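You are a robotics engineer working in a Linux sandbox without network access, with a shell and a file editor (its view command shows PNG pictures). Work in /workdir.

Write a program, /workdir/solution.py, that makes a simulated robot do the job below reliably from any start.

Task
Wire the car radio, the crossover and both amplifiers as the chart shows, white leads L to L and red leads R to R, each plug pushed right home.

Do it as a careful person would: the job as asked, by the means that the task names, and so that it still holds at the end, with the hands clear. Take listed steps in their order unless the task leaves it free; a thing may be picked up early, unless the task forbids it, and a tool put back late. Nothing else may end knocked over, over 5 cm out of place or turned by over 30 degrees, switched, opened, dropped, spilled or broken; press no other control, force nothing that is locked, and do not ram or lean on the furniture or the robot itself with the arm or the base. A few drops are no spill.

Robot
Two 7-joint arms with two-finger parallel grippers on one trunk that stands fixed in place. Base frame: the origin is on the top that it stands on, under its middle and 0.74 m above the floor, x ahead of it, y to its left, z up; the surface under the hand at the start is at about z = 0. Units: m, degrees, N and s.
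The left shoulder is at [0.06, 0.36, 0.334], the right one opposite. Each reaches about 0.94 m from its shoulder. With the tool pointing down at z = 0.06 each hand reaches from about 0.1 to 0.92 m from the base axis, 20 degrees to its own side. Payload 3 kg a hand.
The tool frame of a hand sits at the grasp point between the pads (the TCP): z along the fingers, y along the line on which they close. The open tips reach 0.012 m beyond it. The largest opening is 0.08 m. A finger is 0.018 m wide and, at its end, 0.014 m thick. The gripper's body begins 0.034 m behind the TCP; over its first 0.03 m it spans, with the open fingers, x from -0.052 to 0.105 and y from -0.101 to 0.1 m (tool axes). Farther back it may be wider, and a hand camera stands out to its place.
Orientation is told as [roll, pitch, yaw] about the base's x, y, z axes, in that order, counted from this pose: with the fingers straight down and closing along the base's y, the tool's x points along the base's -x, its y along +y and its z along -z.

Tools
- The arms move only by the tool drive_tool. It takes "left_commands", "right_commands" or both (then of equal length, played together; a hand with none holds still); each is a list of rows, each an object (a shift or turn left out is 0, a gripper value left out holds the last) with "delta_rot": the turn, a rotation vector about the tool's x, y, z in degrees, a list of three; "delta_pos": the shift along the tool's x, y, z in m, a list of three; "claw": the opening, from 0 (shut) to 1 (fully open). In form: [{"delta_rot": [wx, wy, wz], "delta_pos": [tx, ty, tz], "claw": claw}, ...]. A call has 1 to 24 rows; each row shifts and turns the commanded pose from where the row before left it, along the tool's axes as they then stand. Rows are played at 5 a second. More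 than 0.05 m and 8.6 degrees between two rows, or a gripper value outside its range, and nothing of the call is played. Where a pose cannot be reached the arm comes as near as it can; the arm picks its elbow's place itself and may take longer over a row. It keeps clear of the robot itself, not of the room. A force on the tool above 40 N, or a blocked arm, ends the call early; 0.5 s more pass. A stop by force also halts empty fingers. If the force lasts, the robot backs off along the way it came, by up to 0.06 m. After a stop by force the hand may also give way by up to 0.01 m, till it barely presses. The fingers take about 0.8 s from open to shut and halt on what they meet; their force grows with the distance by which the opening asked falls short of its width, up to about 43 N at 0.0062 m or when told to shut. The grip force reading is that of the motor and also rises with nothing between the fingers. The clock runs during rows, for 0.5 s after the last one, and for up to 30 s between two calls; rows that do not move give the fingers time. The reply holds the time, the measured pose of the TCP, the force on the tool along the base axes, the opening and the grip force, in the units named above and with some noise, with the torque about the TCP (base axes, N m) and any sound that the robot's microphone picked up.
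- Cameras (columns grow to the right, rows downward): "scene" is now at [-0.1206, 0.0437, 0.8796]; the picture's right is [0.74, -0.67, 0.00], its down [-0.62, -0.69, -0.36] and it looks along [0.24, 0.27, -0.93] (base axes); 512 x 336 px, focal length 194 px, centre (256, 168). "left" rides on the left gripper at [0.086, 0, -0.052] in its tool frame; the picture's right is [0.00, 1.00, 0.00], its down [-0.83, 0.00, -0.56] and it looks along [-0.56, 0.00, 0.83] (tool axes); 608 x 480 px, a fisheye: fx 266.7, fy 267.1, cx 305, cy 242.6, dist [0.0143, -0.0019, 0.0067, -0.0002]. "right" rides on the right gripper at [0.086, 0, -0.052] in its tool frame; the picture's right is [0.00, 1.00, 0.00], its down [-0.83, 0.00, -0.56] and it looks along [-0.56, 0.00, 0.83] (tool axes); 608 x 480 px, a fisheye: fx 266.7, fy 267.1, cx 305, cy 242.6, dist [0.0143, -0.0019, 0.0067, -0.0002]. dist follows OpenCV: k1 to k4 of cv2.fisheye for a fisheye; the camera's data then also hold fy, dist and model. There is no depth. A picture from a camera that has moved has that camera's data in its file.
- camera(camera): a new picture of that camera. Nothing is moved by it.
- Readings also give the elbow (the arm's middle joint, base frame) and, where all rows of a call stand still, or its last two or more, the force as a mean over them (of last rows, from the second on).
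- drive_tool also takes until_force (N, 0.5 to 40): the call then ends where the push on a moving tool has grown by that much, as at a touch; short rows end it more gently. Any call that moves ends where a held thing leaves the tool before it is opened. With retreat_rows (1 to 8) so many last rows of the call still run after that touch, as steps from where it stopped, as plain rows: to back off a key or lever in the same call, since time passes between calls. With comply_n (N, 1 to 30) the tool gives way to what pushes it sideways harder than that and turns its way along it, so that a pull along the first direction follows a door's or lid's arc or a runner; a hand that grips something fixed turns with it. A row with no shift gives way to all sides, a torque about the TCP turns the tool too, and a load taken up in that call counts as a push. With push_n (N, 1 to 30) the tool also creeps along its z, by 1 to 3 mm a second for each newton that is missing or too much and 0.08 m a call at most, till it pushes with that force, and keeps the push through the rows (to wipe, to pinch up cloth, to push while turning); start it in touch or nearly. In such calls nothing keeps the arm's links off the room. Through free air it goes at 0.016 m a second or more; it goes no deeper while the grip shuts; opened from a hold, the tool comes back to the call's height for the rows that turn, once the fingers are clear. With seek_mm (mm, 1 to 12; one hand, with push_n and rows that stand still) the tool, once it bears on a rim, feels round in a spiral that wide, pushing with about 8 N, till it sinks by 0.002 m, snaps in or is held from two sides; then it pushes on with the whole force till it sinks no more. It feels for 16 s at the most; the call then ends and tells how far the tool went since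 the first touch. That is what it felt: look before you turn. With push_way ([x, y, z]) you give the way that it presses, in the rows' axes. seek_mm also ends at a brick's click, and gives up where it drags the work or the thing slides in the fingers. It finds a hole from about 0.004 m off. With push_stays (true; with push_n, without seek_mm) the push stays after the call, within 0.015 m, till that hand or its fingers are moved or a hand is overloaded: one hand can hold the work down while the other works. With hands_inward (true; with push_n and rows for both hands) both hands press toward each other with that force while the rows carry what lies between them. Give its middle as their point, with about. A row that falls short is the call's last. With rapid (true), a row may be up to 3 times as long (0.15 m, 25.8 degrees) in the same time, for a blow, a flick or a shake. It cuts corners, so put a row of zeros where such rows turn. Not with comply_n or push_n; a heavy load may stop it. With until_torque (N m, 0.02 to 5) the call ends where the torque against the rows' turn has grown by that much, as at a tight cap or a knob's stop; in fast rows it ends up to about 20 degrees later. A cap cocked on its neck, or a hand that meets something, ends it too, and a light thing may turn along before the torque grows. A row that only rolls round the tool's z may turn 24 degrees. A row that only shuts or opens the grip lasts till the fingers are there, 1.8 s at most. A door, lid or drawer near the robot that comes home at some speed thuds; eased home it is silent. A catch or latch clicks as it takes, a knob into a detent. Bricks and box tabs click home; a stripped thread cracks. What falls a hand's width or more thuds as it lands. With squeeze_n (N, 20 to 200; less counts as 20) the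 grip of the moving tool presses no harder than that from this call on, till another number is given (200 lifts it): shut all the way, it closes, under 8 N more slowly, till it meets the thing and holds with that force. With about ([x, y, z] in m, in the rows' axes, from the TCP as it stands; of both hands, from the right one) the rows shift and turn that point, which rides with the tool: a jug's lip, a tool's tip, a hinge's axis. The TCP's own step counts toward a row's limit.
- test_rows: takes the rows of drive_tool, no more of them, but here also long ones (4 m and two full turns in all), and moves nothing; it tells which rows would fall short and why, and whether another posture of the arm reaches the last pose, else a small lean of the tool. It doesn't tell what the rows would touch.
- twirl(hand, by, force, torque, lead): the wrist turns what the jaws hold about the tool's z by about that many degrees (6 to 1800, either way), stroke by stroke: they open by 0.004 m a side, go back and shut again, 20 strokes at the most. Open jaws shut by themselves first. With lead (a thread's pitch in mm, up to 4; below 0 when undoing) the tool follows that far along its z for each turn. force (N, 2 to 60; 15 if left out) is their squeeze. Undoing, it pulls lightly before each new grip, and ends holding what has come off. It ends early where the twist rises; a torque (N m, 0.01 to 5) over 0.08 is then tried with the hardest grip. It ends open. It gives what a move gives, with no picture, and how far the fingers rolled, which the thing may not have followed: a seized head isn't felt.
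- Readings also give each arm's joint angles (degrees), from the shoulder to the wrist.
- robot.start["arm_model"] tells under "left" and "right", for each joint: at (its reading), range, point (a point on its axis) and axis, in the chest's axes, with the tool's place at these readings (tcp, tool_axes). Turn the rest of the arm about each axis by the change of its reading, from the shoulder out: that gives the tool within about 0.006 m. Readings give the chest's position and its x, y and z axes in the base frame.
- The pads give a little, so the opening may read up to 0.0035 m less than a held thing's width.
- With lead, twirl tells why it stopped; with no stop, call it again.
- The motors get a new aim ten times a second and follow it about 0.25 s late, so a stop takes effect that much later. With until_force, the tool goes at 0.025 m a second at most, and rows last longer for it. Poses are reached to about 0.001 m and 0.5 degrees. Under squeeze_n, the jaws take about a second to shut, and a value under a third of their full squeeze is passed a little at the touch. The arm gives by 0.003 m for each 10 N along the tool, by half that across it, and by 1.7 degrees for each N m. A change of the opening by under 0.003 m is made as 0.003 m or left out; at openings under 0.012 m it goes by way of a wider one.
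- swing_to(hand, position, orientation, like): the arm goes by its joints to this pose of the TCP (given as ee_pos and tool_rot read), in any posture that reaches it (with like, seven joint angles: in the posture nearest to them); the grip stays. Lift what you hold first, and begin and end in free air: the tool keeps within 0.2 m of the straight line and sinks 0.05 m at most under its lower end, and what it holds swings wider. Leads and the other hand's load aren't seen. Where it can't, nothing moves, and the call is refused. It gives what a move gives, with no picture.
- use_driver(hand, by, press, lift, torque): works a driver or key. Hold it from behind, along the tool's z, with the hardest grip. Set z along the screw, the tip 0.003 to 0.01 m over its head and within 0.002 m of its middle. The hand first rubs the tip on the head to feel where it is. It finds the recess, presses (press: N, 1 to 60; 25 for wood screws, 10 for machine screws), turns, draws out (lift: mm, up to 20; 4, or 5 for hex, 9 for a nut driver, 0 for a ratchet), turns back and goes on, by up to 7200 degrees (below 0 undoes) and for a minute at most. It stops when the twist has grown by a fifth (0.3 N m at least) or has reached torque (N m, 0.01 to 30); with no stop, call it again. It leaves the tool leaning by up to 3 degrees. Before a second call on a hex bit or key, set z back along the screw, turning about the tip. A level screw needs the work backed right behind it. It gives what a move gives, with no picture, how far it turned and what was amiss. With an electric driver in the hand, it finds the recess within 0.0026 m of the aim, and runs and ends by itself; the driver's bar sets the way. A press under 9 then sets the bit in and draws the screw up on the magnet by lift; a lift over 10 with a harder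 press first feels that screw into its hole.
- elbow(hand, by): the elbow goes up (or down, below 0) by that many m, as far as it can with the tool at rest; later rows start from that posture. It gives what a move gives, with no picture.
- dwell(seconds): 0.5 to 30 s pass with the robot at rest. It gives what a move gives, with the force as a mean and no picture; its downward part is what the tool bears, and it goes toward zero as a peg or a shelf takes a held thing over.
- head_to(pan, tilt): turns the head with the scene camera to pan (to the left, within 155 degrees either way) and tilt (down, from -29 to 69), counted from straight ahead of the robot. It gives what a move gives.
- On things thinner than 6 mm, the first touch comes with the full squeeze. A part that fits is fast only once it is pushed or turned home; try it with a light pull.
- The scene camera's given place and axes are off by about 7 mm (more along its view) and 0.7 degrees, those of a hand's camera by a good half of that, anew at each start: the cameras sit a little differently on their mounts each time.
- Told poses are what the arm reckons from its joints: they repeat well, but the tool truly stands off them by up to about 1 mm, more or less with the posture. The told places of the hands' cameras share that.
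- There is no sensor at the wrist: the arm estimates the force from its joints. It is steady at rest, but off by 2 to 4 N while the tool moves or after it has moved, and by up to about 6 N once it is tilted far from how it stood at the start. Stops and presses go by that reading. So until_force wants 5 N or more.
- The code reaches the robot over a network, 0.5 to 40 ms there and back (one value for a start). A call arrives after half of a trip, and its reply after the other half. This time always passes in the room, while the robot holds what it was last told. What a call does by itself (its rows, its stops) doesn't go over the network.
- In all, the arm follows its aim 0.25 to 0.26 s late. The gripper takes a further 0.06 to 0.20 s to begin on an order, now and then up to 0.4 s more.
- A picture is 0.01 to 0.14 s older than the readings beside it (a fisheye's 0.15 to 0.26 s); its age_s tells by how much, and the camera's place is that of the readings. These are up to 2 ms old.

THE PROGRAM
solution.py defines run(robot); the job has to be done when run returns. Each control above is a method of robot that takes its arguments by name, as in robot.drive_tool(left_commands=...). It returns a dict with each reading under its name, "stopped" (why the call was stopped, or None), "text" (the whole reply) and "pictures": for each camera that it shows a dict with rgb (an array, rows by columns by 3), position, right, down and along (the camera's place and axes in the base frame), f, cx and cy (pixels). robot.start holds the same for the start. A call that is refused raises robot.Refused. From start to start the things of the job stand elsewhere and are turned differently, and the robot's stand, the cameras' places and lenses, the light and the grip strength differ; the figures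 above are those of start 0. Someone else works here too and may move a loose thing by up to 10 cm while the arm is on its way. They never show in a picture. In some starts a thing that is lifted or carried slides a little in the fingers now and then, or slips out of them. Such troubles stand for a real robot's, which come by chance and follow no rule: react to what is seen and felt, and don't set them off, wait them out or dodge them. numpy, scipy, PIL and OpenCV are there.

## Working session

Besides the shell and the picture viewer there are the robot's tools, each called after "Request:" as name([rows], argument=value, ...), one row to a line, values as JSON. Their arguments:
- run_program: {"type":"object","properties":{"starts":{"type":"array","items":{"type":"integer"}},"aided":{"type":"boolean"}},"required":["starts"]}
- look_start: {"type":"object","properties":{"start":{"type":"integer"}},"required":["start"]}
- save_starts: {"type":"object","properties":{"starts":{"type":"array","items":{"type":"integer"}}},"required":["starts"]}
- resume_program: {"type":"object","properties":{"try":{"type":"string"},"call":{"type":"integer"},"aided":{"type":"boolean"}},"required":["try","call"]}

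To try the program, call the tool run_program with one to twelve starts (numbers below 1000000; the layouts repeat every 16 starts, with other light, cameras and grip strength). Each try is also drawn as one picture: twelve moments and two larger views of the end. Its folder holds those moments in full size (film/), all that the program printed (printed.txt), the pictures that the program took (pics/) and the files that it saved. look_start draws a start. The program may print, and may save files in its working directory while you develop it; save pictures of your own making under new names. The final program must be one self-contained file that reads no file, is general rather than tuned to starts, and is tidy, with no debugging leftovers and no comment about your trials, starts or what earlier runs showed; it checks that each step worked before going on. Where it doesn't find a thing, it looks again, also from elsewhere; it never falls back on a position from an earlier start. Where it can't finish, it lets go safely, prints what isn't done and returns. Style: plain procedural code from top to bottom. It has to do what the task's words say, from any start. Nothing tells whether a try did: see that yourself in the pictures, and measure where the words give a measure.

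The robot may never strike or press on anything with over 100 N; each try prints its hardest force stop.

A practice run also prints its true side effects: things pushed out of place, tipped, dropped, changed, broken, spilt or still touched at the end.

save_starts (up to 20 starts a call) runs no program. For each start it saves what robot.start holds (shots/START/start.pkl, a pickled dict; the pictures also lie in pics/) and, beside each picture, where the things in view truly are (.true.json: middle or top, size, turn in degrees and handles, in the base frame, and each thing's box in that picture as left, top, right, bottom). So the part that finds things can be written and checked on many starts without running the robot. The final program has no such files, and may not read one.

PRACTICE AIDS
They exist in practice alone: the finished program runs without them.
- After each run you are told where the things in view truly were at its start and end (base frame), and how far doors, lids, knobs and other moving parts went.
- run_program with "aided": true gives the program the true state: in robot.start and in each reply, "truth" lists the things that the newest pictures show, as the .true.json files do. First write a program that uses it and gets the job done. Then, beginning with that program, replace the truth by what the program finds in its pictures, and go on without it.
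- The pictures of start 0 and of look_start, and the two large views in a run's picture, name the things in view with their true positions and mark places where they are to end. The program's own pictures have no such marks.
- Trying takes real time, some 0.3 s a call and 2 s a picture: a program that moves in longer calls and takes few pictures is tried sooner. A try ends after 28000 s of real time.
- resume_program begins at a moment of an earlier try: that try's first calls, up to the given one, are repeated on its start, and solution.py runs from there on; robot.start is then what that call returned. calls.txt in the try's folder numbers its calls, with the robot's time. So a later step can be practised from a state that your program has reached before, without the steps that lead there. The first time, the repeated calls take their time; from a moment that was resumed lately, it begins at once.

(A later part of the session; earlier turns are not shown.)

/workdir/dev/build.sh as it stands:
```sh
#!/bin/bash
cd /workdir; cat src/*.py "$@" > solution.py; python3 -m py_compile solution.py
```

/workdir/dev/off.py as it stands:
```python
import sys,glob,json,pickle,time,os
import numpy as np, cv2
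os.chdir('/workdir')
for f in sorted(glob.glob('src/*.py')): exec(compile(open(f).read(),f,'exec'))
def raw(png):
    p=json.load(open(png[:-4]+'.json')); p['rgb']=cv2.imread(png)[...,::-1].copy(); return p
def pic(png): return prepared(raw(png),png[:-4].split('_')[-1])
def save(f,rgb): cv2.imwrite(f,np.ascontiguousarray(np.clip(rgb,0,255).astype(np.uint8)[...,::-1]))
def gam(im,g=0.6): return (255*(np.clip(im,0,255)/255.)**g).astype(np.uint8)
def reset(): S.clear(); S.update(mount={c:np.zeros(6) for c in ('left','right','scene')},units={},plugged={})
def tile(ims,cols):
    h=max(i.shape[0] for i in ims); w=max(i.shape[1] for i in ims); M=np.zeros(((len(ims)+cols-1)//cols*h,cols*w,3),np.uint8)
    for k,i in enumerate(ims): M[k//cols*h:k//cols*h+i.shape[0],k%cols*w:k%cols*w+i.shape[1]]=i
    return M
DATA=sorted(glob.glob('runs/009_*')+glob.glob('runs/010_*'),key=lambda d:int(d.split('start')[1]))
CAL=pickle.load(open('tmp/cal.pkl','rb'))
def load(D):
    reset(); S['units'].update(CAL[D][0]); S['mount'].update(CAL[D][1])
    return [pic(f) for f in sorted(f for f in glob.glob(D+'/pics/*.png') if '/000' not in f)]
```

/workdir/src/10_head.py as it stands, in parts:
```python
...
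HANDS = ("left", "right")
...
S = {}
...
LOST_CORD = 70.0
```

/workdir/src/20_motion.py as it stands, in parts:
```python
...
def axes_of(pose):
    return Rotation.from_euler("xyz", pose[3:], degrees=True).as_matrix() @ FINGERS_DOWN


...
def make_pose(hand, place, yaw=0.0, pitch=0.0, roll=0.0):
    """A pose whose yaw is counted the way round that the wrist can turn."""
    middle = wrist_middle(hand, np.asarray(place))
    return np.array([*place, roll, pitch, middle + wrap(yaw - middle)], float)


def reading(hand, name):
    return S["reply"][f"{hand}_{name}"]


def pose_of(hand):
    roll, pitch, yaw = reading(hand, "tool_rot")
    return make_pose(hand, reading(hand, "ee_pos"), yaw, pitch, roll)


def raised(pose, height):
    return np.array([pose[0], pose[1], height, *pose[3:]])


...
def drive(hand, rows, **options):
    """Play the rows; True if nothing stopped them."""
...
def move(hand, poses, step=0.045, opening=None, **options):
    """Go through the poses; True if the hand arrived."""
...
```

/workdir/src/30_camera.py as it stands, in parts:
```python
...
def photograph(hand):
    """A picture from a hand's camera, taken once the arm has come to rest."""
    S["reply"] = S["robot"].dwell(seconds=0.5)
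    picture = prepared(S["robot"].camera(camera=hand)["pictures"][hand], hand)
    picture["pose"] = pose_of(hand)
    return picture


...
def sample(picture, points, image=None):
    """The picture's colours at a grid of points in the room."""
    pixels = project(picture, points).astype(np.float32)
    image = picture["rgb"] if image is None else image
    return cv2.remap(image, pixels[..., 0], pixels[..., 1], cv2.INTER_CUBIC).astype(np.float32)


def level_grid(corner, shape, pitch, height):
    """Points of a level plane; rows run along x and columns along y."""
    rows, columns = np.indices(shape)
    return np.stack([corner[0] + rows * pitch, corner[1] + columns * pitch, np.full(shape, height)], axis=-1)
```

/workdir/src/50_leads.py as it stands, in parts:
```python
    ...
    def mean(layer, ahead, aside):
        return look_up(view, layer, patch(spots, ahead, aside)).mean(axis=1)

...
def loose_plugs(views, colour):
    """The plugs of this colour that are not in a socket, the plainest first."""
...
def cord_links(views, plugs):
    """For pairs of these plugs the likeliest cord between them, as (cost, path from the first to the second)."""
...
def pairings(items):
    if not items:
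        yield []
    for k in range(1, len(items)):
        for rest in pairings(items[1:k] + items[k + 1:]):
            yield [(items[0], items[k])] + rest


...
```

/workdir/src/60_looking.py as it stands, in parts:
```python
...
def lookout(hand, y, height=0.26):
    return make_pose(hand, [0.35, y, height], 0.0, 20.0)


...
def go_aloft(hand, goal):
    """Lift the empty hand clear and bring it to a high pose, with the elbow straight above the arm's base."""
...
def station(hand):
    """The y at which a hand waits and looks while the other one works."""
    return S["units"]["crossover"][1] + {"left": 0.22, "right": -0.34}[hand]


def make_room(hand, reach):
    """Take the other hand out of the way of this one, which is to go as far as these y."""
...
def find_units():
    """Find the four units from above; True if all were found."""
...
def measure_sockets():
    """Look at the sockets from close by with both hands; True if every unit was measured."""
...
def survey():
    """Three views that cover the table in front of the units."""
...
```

Request:
run_program(starts=[0])

```text
start 0: the program ran to its end; ended at 132 s after 93 calls; force stops 2, the hardest at 40 N; side effects: none; picture: runs/011_start0/film.png
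truly, at the start (base frame, m): white audio lead middle [0.225, 0.588, 0.003]; white plug middle [0.207, 0.458, 0.006], turned -9.0 degrees; white plug middle [0.251, 0.46, 0.006], turned -10.0 degrees; red audio lead middle [0.36, 0.463, 0.003]; red plug middle [0.347, 0.336, 0.006], turned -176.0 degrees; red plug middle [0.391, 0.334, 0.006], turned -7.0 degrees; white audio lead middle [0.323, 0.239, 0.003]; white plug middle [0.347, 0.11, 0.006], turned 8.0 degrees; white plug middle [0.388, 0.125, 0.006], turned 8.0 degrees; red audio lead middle [0.241, 0.311, 0.003]; red plug middle [0.177, 0.197, 0.006], turned 172.0 degrees; red plug middle [0.218, 0.182, 0.006], turned -32.0 degrees; white audio lead middle [0.144, -0.029, 0.004]; white plug middle [0.099, 0.092, 0.006], turned -124.0 degrees; white plug middle [0.142, 0.099, 0.006], turned 2.0 degrees; red audio lead middle [0.208, -0.098, 0.003]
truly, at the end (base frame, m): white audio lead middle [0.225, 0.588, 0.003]; white plug middle [0.207, 0.458, 0.006], turned -9.0 degrees; white plug middle [0.251, 0.46, 0.006], turned -10.0 degrees; red audio lead middle [0.36, 0.463, 0.003]; red plug middle [0.347, 0.336, 0.006], turned -176.0 degrees; red plug middle [0.391, 0.334, 0.006], turned -7.0 degrees; white audio lead middle [0.323, 0.239, 0.003]; white plug middle [0.347, 0.11, 0.006], turned 8.0 degrees; white plug middle [0.388, 0.125, 0.006], turned 8.0 degrees; red audio lead middle [0.241, 0.311, 0.003]; red plug middle [0.177, 0.197, 0.006], turned 172.0 degrees; red plug middle [0.218, 0.182, 0.006], turned -32.0 degrees; white audio lead middle [0.144, -0.029, 0.004]; white plug middle [0.099, 0.092, 0.006], turned -124.0 degrees; white plug middle [0.142, 0.099, 0.006], turned 2.0 degrees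; red audio lead middle [0.208, -0.098, 0.003]
True True
 [0.3494, 0.4965, 0.2603, 0.1, 19.6, -0.1] F [0.0, -1.0, 0.3] w 0.0801 0.0 q [-29.0, -24.0, 7.0, 152.0, -5.0, 70.0, -20.0] None
 [0.3503, -0.1821, 0.2602, 0.1, 19.8, -0.1] F [0.3, 0.8, 1.2] w 0.0801 0.0 q [-15.0, -26.0, 41.0, 148.0, 25.0, 74.0, 8.0] None
0.06 90 [(21.9, 1.7), (21.4, 5.0), (20.8, 6.8), (20.3, 9.7), (20.1, 14.1)]
0.09 90 [(22.0, 1.3), (21.5, 1.6), (21.0, 4.2), (20.5, 5.6), (19.8, 6.8), (19.3, 8.5), (19.0, 10.6)]
0.06 -90 [(21.6, 2.3), (21.2, 5.5), (20.8, 9.0), (20.3, 14.4)]
0.06 180 [(23.9, 1.0), (21.6, 1.6), (19.2, 2.4), (17.7, 1.8), (15.6, 1.7), (13.6, 1.5), (12.1, 0.5)]
0.03 0 [(22.0, 2.1), (19.9, 2.8), (17.9, 2.5), (16.0, 2.1), (13.9, 1.8), (12.3, 2.4), (12.2, 8.2)]
left hand would fall short: row 2, 3 (row 2: joint 2, 4 at its end (1 is at the shoulder); short by 0.105 m and 42.0 degrees; another posture of the arm reaches the last pose)
False
 [0.3496, 0.4964, 0.26, 0.1, 19.8, -0.0] F [-0.2, -0.4, 0.4] w 0.0801 0.1 q [-29.0, -24.0, 7.0, 152.0, -5.0, 70.0, -20.0] None
left hand would fall short: row 4, 5, 6, 7, 8, 9, 10, 11 (row 4: joint 2, 4 at its end (1 is at the shoulder); short by 0.047 m and 15.0 degrees; another posture of the arm reaches the last pose)
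 [0.2782, 0.4775, 0.1466, 0.1, 10.0, -45.7] F [-0.4, 0.3, 0.7] w 0.0801 0.1 q [-77.0, -94.0, 88.0, 174.0, 80.0, 90.0, -117.0] None
 [0.2772, 0.4765, 0.1467, 0.0, 9.4, -46.1] F [0.1, -0.1, 0.3] w 0.0801 0.1 q [-77.0, -99.0, 90.0, 174.0, 82.0, 94.0, -118.0] None
 [0.3496, 0.4938, 0.2598, -0.2, 20.1, 0.2] F [-0.3, -1.0, 2.4] w 0.0801 0.1 q [-38.0, -24.0, 16.0, 152.0, -1.0, 70.0, -23.0] None
left hand would fall short: row 2, 3 (row 2: joint 2, 4 at its end (1 is at the shoulder); short by 0.067 m and 31.0 degrees; another posture of the arm reaches the last pose)
True
 [0.2513, 0.4602, 0.0897, 0.0, -0.1, -89.8] F [-0.5, 0.2, 1.9] w 0.0801 0.1 q [91.0, -12.0, -107.0, 161.0, 143.0, -19.0, 110.0] None
left hand would fall short: row 2, 6, 7, 8, 9 (row 2: joint 3, 7 at its end (1 is at the shoulder); short by 0.021 m and 0.0 degrees; another posture of the arm reaches the last pose)
 [0.2505, 0.4598, 0.0354, 0.0, -0.3, -90.0] F [0.5, -1.1, 1.3] w 0.0801 0.1 q [149.0, -15.0, -162.0, 161.0, 136.0, -6.0, 120.0] None
 [0.2869, 0.4604, 0.0863, 0.1, 0.4, -57.5] F [-0.6, -1.1, 0.6] w 0.0801 0.0 q [134.0, -11.0, -152.0, 152.0, 163.0, -19.0, 120.0] None
 [0.3496, 0.4947, 0.2597, -0.1, 19.8, -0.1] F [0.9, -1.7, 1.9] w 0.0801 0.2 q [-37.0, -25.0, 16.0, 152.0, -1.0, 70.0, -23.0] None
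```

```bash
cd /workdir && cat > dev/e3.py <<'E'
def P(h,tag=''):
    r=S['reply']; print(tag,np.round(pose_of(h),4).tolist(),'F',r[h+'_force'],'w',r[h+'_width'],r[h+'_gripper_force'],r['stopped'])
def probe(h,d,axis,n=14):
    robot=S['robot']; S['reply']=robot.dwell(seconds=0.5); out=[]; f0=reading(h,'force')[axis]
    for k in range(n):
        drive(h,[{'delta_pos':(axes_of(pose_of(h)).T@d).tolist()},{},{}])
        out.append((round(reading(h,'ee_pos')[axis]*1000,1),round(reading(h,'force')[axis]-f0,1)))
        if abs(out[-1][1])>7: break
    drive(h,[{'delta_pos':(axes_of(pose_of(h)).T@(-4*np.array(d))).tolist()}])
    return out[-4:]
def run(robot):
    S.update(robot=robot,reply=robot.start,mount={c:np.zeros(6) for c in HANDS},units={},plugged={})
    print(find_units(),measure_sockets())
    for u,h,dy in (('treble','right',-0.03),('crossover','right',0.04),('radio','left',0)):
        fx,by,_=S['units'][u]; by+=dy; make_room(h,[by])
        move(h,[make_pose(h,[fx-0.035,by,0.09],90 if h=='right' else -90),make_pose(h,[fx-0.035,by,0.026],90 if h=='right' else -90)],opening=0.0)
        print(u,probe(h,[0,0,-0.002],2))
        if u=='crossover':
            for z in (0.022,0.032,0.042,0.052):
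                move(h,[make_pose(h,[fx-0.035,by,z],90)]); print(' side',z,round(fx,4),probe(h,[0.002,0,0],0))
            move(h,[make_pose(h,[fx-0.035,by,0.05],0),make_pose(h,[fx-0.035,by,0.032],0)]); print(' edge',probe(h,[0.002,0,0],0,16))
            move(h,[make_pose(h,[fx-0.045,by,0.05],0)])
            for roll,op in ((0,0.02),(8,0.02),(8,0.0),(15,0.0)):
                move(h,[make_pose(h,[fx-0.045,by,0.024],0,0,roll)],opening=op); print(' roll',roll,op,probe(h,[0,0,-0.002],2))
        go_aloft(h,lookout(h,station(h)))
    views=survey()
    pl=loose_plugs(views,'red'); L=cord_links(views,pl)
    pr=min(pairings(list(range(len(pl)))),key=lambda pr:sum(L.get(p,(LOST_CORD,))[0] for p in pr))
    paths=sorted((L[p][1] for p in pr),key=lambda p:p[:,1].mean())
    h='right'; path=paths[0]
    if path[0,0]<path[-1,0]: path=path[::-1]+[0,0,180]
    k=np.argmax(np.abs(path[:,0]-0.295)<0.002)
    s=path[k]; print(k,s)
    g=make_pose(h,[s[0],s[1],0.09],s[2]+180)
    move(h,[g],opening=0.016); photograph(h); move(h,[raised(g,0.0122)]); P(h,'down')
    drive(h,[{'claw':0.0}],squeeze_n=20); P(h,'shut'); photograph(h)
    move(h,[raised(g,0.04)]); P(h,'up'); photograph(h)
    move(h,[raised(g,0.04)+[-0.08,0.2,0,0,0,0]],step=0.025); P(h,'moved'); photograph(h)
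    move(h,[raised(g,0.016)+[-0.08,0.2,0,0,0,0]]); drive(h,[{'claw':0.2}]); go_aloft(h,lookout(h,station(h))); photograph(h)
E
dev/build.sh dev/e3.py
```

```text
(no output)
```

Request:
run_program(starts=[1])

```text
start 1: the program ran to its end; ended at 249 s after 209 calls; force stops 0; side effects: none; picture: runs/012_start1/film.png
truly, at the start (base frame, m): white audio lead middle [0.238, 0.452, 0.003]; white plug middle [0.188, 0.331, 0.006], turned -28.0 degrees; white plug middle [0.231, 0.322, 0.006], turned -28.0 degrees; red audio lead middle [0.287, 0.384, 0.003]; red plug middle [0.277, 0.25, 0.006], turned -154.0 degrees; red plug middle [0.317, 0.268, 0.006], turned 17.0 degrees; white audio lead middle [0.288, 0.136, 0.005]; white plug middle [0.301, 0.013, 0.006], turned -161.0 degrees; white plug middle [0.336, 0.009, 0.006], turned -162.0 degrees; red audio lead middle [0.225, 0.086, 0.003]; red plug middle [0.194, -0.04, 0.006], turned -174.0 degrees; red plug middle [0.238, -0.046, 0.006], turned -14.0 degrees; white audio lead middle [0.247, -0.291, 0.006]; white plug middle [0.231, -0.162, 0.006], turned 9.0 degrees; red audio lead middle [0.29, -0.22, 0.003]; red plug middle [0.282, -0.089, 0.006], turned 177.0 degrees
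truly, at the end (base frame, m): white audio lead middle [0.238, 0.452, 0.003]; white plug middle [0.188, 0.331, 0.006], turned -28.0 degrees; white plug middle [0.231, 0.322, 0.006], turned -28.0 degrees; red audio lead middle [0.287, 0.384, 0.003]; red plug middle [0.277, 0.25, 0.006], turned -154.0 degrees; red plug middle [0.317, 0.268, 0.006], turned 17.0 degrees; white audio lead middle [0.288, 0.136, 0.005]; white plug middle [0.301, 0.013, 0.006], turned -161.0 degrees; white plug middle [0.336, 0.009, 0.006], turned -162.0 degrees; red audio lead middle [0.225, 0.086, 0.003]; red plug middle [0.194, -0.04, 0.006], turned -174.0 degrees; red plug middle [0.238, -0.046, 0.006], turned -14.0 degrees; white audio lead middle [0.247, -0.291, 0.006]; white plug middle [0.189, -0.181, 0.006], turned -178.0 degrees; white plug middle [0.231, -0.162, 0.006], turned 9.0 degrees; red audio lead middle [0.29, -0.22, 0.003]
True True
treble [(15.9, -1.5), (15.5, 2.9), (15.4, 5.6), (15.1, 10.5)]
crossover [(17.5, 2.0), (15.6, 0.9), (15.4, 4.7), (15.3, 8.5)]
 side 0.022 0.3987 [(373.3, -0.9), (375.7, -0.1), (376.2, -3.7), (376.2, -8.2)]
 side 0.032 0.3987 [(375.6, -0.6), (377.8, -0.6), (378.9, -3.1), (379.0, -8.0)]
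 side 0.042 0.3987 [(381.4, -2.5), (383.5, -2.5), (384.1, -5.9), (384.1, -9.8)]
 side 0.052 0.3987 [(383.1, -2.6), (385.0, -3.2), (386.9, -3.9), (386.9, -7.9)]
 edge [(389.0, -1.4), (390.1, -2.1), (390.2, -6.3), (390.2, -11.2)]
 roll 0 0.02 [(14.6, 0.6), (12.5, 0.9), (12.2, 3.8), (12.2, 7.7)]
 roll 8 0.02 [(18.7, 1.8), (16.5, 1.8), (15.4, 4.5), (15.3, 8.5)]
 roll 8 0.0 [(16.0, -0.8), (13.8, -0.6), (13.6, 3.5), (13.5, 8.1)]
 roll 15 0.0 [(16.2, 1.2), (15.0, 1.9), (15.0, 6.0), (14.9, 10.1)]
radio [(17.5, 0.4), (16.0, 2.0), (15.9, 5.3), (15.6, 9.9)]
38 [ 2.96186116e-01 -3.01102007e-01  5.90200000e+02]
down [0.2982, -0.2954, 0.0509, -0.1, 1.0, 48.1] F [0.8, -0.5, -2.7] w 0.016 0.0 None
shut [0.2982, -0.2957, 0.0509, -0.1, 0.9, 48.1] F [1.1, -0.5, -2.4] w 0.0 16.6 None
up [0.2983, -0.2957, 0.0509, -0.1, 0.9, 48.1] F [1.0, -0.4, -2.3] w 0.0 16.2 None
moved [0.2158, -0.1006, 0.0406, 0.1, -0.1, 50.2] F [0.3, -0.3, -1.7] w 0.0 16.4 None
```

```bash
cd /workdir && cat > dev/e4.py <<'E'
def P(h,tag=''):
    r=S['reply']; print(tag,np.round(pose_of(h),4).tolist(),'F',r[h+'_force'],'w',r[h+'_width'],r[h+'_gripper_force'],r['stopped'])
def run(robot):
    S.update(robot=robot,reply=robot.start,mount={c:np.zeros(6) for c in HANDS},units={},plugged={})
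    print(find_units(),measure_sockets())
    h='right'
    for n,(col,which,k,shift,lift) in enumerate((('white',1,24,[0.0,0.0],0.10),('red',1,10,[-0.0,-0.15],0.035),('red',0,8,[-0.1,0.12],0.035),('white',1,43,[-0.12,0.0],0.035))):
        views=survey()
        pl=loose_plugs(views,col); L=cord_links(views,pl)
        pr=min(pairings(list(range(len(pl)))),key=lambda pr:sum(L.get(p,(LOST_CORD,))[0] for p in pr))
        paths=sorted((L[p][1] for p in pr),key=lambda p:p[:,1].mean())
        path=paths[which]
        if (path[0,0]<path[-1,0])!=(n in(0,2)): path=path[::-1]+[0,0,180]
        s=path[k]; print(k,s.round(3)); make_room(h,[s[1],s[1]+shift[1]])
        g=make_pose(h,[s[0],s[1],0.09],s[2]+180)
        move(h,[g],opening=0.016); photograph(h); move(h,[raised(g,0.0122)]); P(h,'down')
        drive(h,[{'claw':0.0}],squeeze_n=20); P(h,'shut'); photograph(h)
        move(h,[raised(g,lift)],step=0.02); P(h,'up'); photograph(h)
        move(h,[raised(g,lift)+[*shift,0,0,0,0]],step=0.025); P(h,'moved'); photograph(h)
        move(h,[raised(g,0.016)+[*shift,0,0,0,0]]); drive(h,[{'claw':0.2}]); move(h,[raised(pose_of(h),0.08)])
    survey()
E
dev/build.sh dev/e4.py
```

```text
(no output)
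```

Request:
run_program(starts=[1])

```text
start 1: the program ran to its end; ended at 189 s after 154 calls; force stops 0; side effects: none; picture: runs/013_start1/film.png
truly, at the start (base frame, m): white audio lead middle [0.238, 0.452, 0.003]; white plug middle [0.188, 0.331, 0.006], turned -28.0 degrees; white plug middle [0.231, 0.322, 0.006], turned -28.0 degrees; red audio lead middle [0.287, 0.384, 0.003]; red plug middle [0.277, 0.25, 0.006], turned -154.0 degrees; red plug middle [0.317, 0.268, 0.006], turned 17.0 degrees; white audio lead middle [0.288, 0.136, 0.005]; white plug middle [0.301, 0.013, 0.006], turned -161.0 degrees; white plug middle [0.336, 0.009, 0.006], turned -162.0 degrees; red audio lead middle [0.225, 0.086, 0.003]; red plug middle [0.194, -0.04, 0.006], turned -174.0 degrees; red plug middle [0.238, -0.046, 0.006], turned -14.0 degrees; white audio lead middle [0.247, -0.291, 0.006]; white plug middle [0.231, -0.162, 0.006], turned 9.0 degrees; red audio lead middle [0.29, -0.22, 0.003]; red plug middle [0.282, -0.089, 0.006], turned 177.0 degrees
truly, at the end (base frame, m): white audio lead middle [0.238, 0.452, 0.003]; white plug middle [0.188, 0.331, 0.006], turned -28.0 degrees; white plug middle [0.231, 0.322, 0.006], turned -28.0 degrees; red audio lead middle [0.287, 0.384, 0.003]; red plug middle [0.276, 0.25, 0.006], turned -87.0 degrees; red plug middle [0.317, 0.268, 0.006], turned 17.0 degrees; white audio lead middle [0.243, 0.139, 0.003]; white plug middle [0.3, 0.036, 0.006], turned -149.0 degrees; white plug middle [0.327, 0.03, 0.006], turned 6.0 degrees; red audio lead middle [0.236, -0.026, 0.003]; red plug middle [0.153, -0.131, 0.006], turned 158.0 degrees; red plug middle [0.237, -0.164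, 0.006], turned -13.0 degrees; white audio lead middle [0.24, -0.289, 0.004]; white plug middle [0.187, -0.178, 0.006], turned -179.0 degrees; white plug middle [0.223, -0.161, 0.006], turned -1.0 degrees; red audio lead middle [0.215, -0.127, 0.006]
True True
24 [2.54e-01 1.49e-01 8.36e+02]
down [0.2543, 0.1502, 0.0122, -0.2, 0.2, -63.9] F [-0.1, -0.2, 1.9] w 0.0159 0.0 None
shut [0.2545, 0.149, 0.0123, -0.1, 0.2, -64.0] F [-0.4, 1.0, -0.6] w 0.0035 17.0 None
up [0.2531, 0.1495, 0.0988, -0.1, -0.1, -64.0] F [0.0, 1.2, -2.8] w 0.0035 16.8 None
moved [0.2544, 0.1499, 0.1013, -0.1, -0.1, -64.0] F [-0.9, 0.8, -2.4] w 0.0035 16.1 None
10 [2.620e-01 2.200e-02 4.428e+02]
down [0.262, 0.0213, 0.0128, 0.1, -0.3, 262.8] F [0.1, -0.1, -2.0] w 0.0159 0.1 None
shut [0.2623, 0.0217, 0.0125, 0.2, -0.3, 262.9] F [0.3, -0.9, -2.6] w 0.0032 17.2 None
up [0.2621, 0.0217, 0.0348, 0.0, 0.2, 262.9] F [-0.3, -1.3, -4.1] w 0.0032 17.1 None
moved [0.2609, -0.1281, 0.0354, -0.1, -0.1, 262.6] F [1.0, 0.6, -2.1] w 0.0032 17.0 None
8 [ 2.75e-01 -1.48e-01  2.62e+02]
down [0.2753, -0.1476, 0.0156, 0.1, -0.2, 81.9] F [0.6, 2.2, 13.2] w 0.0156 0.0 None
shut [0.2713, -0.1473, 0.0151, 0.6, 0.0, 82.2] F [-7.9, 1.6, 20.9] w 0.0035 17.1 None
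up [0.2793, -0.1476, 0.0327, -0.9, 0.1, 81.8] F [-0.7, 1.4, -1.5] w 0.0034 16.9 None
moved [0.174, -0.0282, 0.035, 0.1, 0.0, 82.5] F [0.3, 0.0, -0.9] w 0.0034 16.4 None
43 [2.40e-01 2.20e-01 5.58e+02]
down [0.2396, 0.2197, 0.0132, 0.1, 0.1, 18.4] F [-1.0, 0.3, -0.7] w 0.0175 0.1 None
shut [0.2399, 0.2193, 0.0127, 0.1, 0.1, 17.9] F [-0.9, -0.2, -0.5] w 0.0033 17.0 None
up [0.2403, 0.2198, 0.0345, -0.3, 0.0, 18.4] F [-1.9, 0.2, -2.3] w 0.0033 17.5 None
moved [0.1993, 0.2204, 0.0348, -0.3, 0.0, 18.4] F [-0.4, 0.6, -1.9] w 0.0033 17.2 None
```

```bash
cd /workdir && cat > dev/t7.py <<'E'
exec(open('/workdir/dev/off.py').read())
D='runs/013_start1'; reset(); S['units'].update(CAL['runs/010_start1'][0]); S['mount'].update(CAL['runs/010_start1'][1])
F=sorted(f for f in glob.glob(D+'/pics/*.png') if '/000' not in f)[8:]
ims=[]
for n in range(5):
    p=pic(F[7*n]); ims.append(gam(sample(p,level_grid((0.03,-0.35),(400,700),0.001,0.004)),0.7))
    if n<4:
        ims.append(cv2.resize(gam(pic(F[7*n+5])['rgb'],0.7),(506,400))); ims.append(cv2.resize(gam(pic(F[7*n+6])['rgb'],0.7),(506,400)))
rows=[np.hstack(ims[3*k:3*k+3]) for k in range(4)]+[ims[12]]
save('tmp/a.png',tile(rows,1))
E
python3 dev/t7.py
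```

```text
(no output)
```

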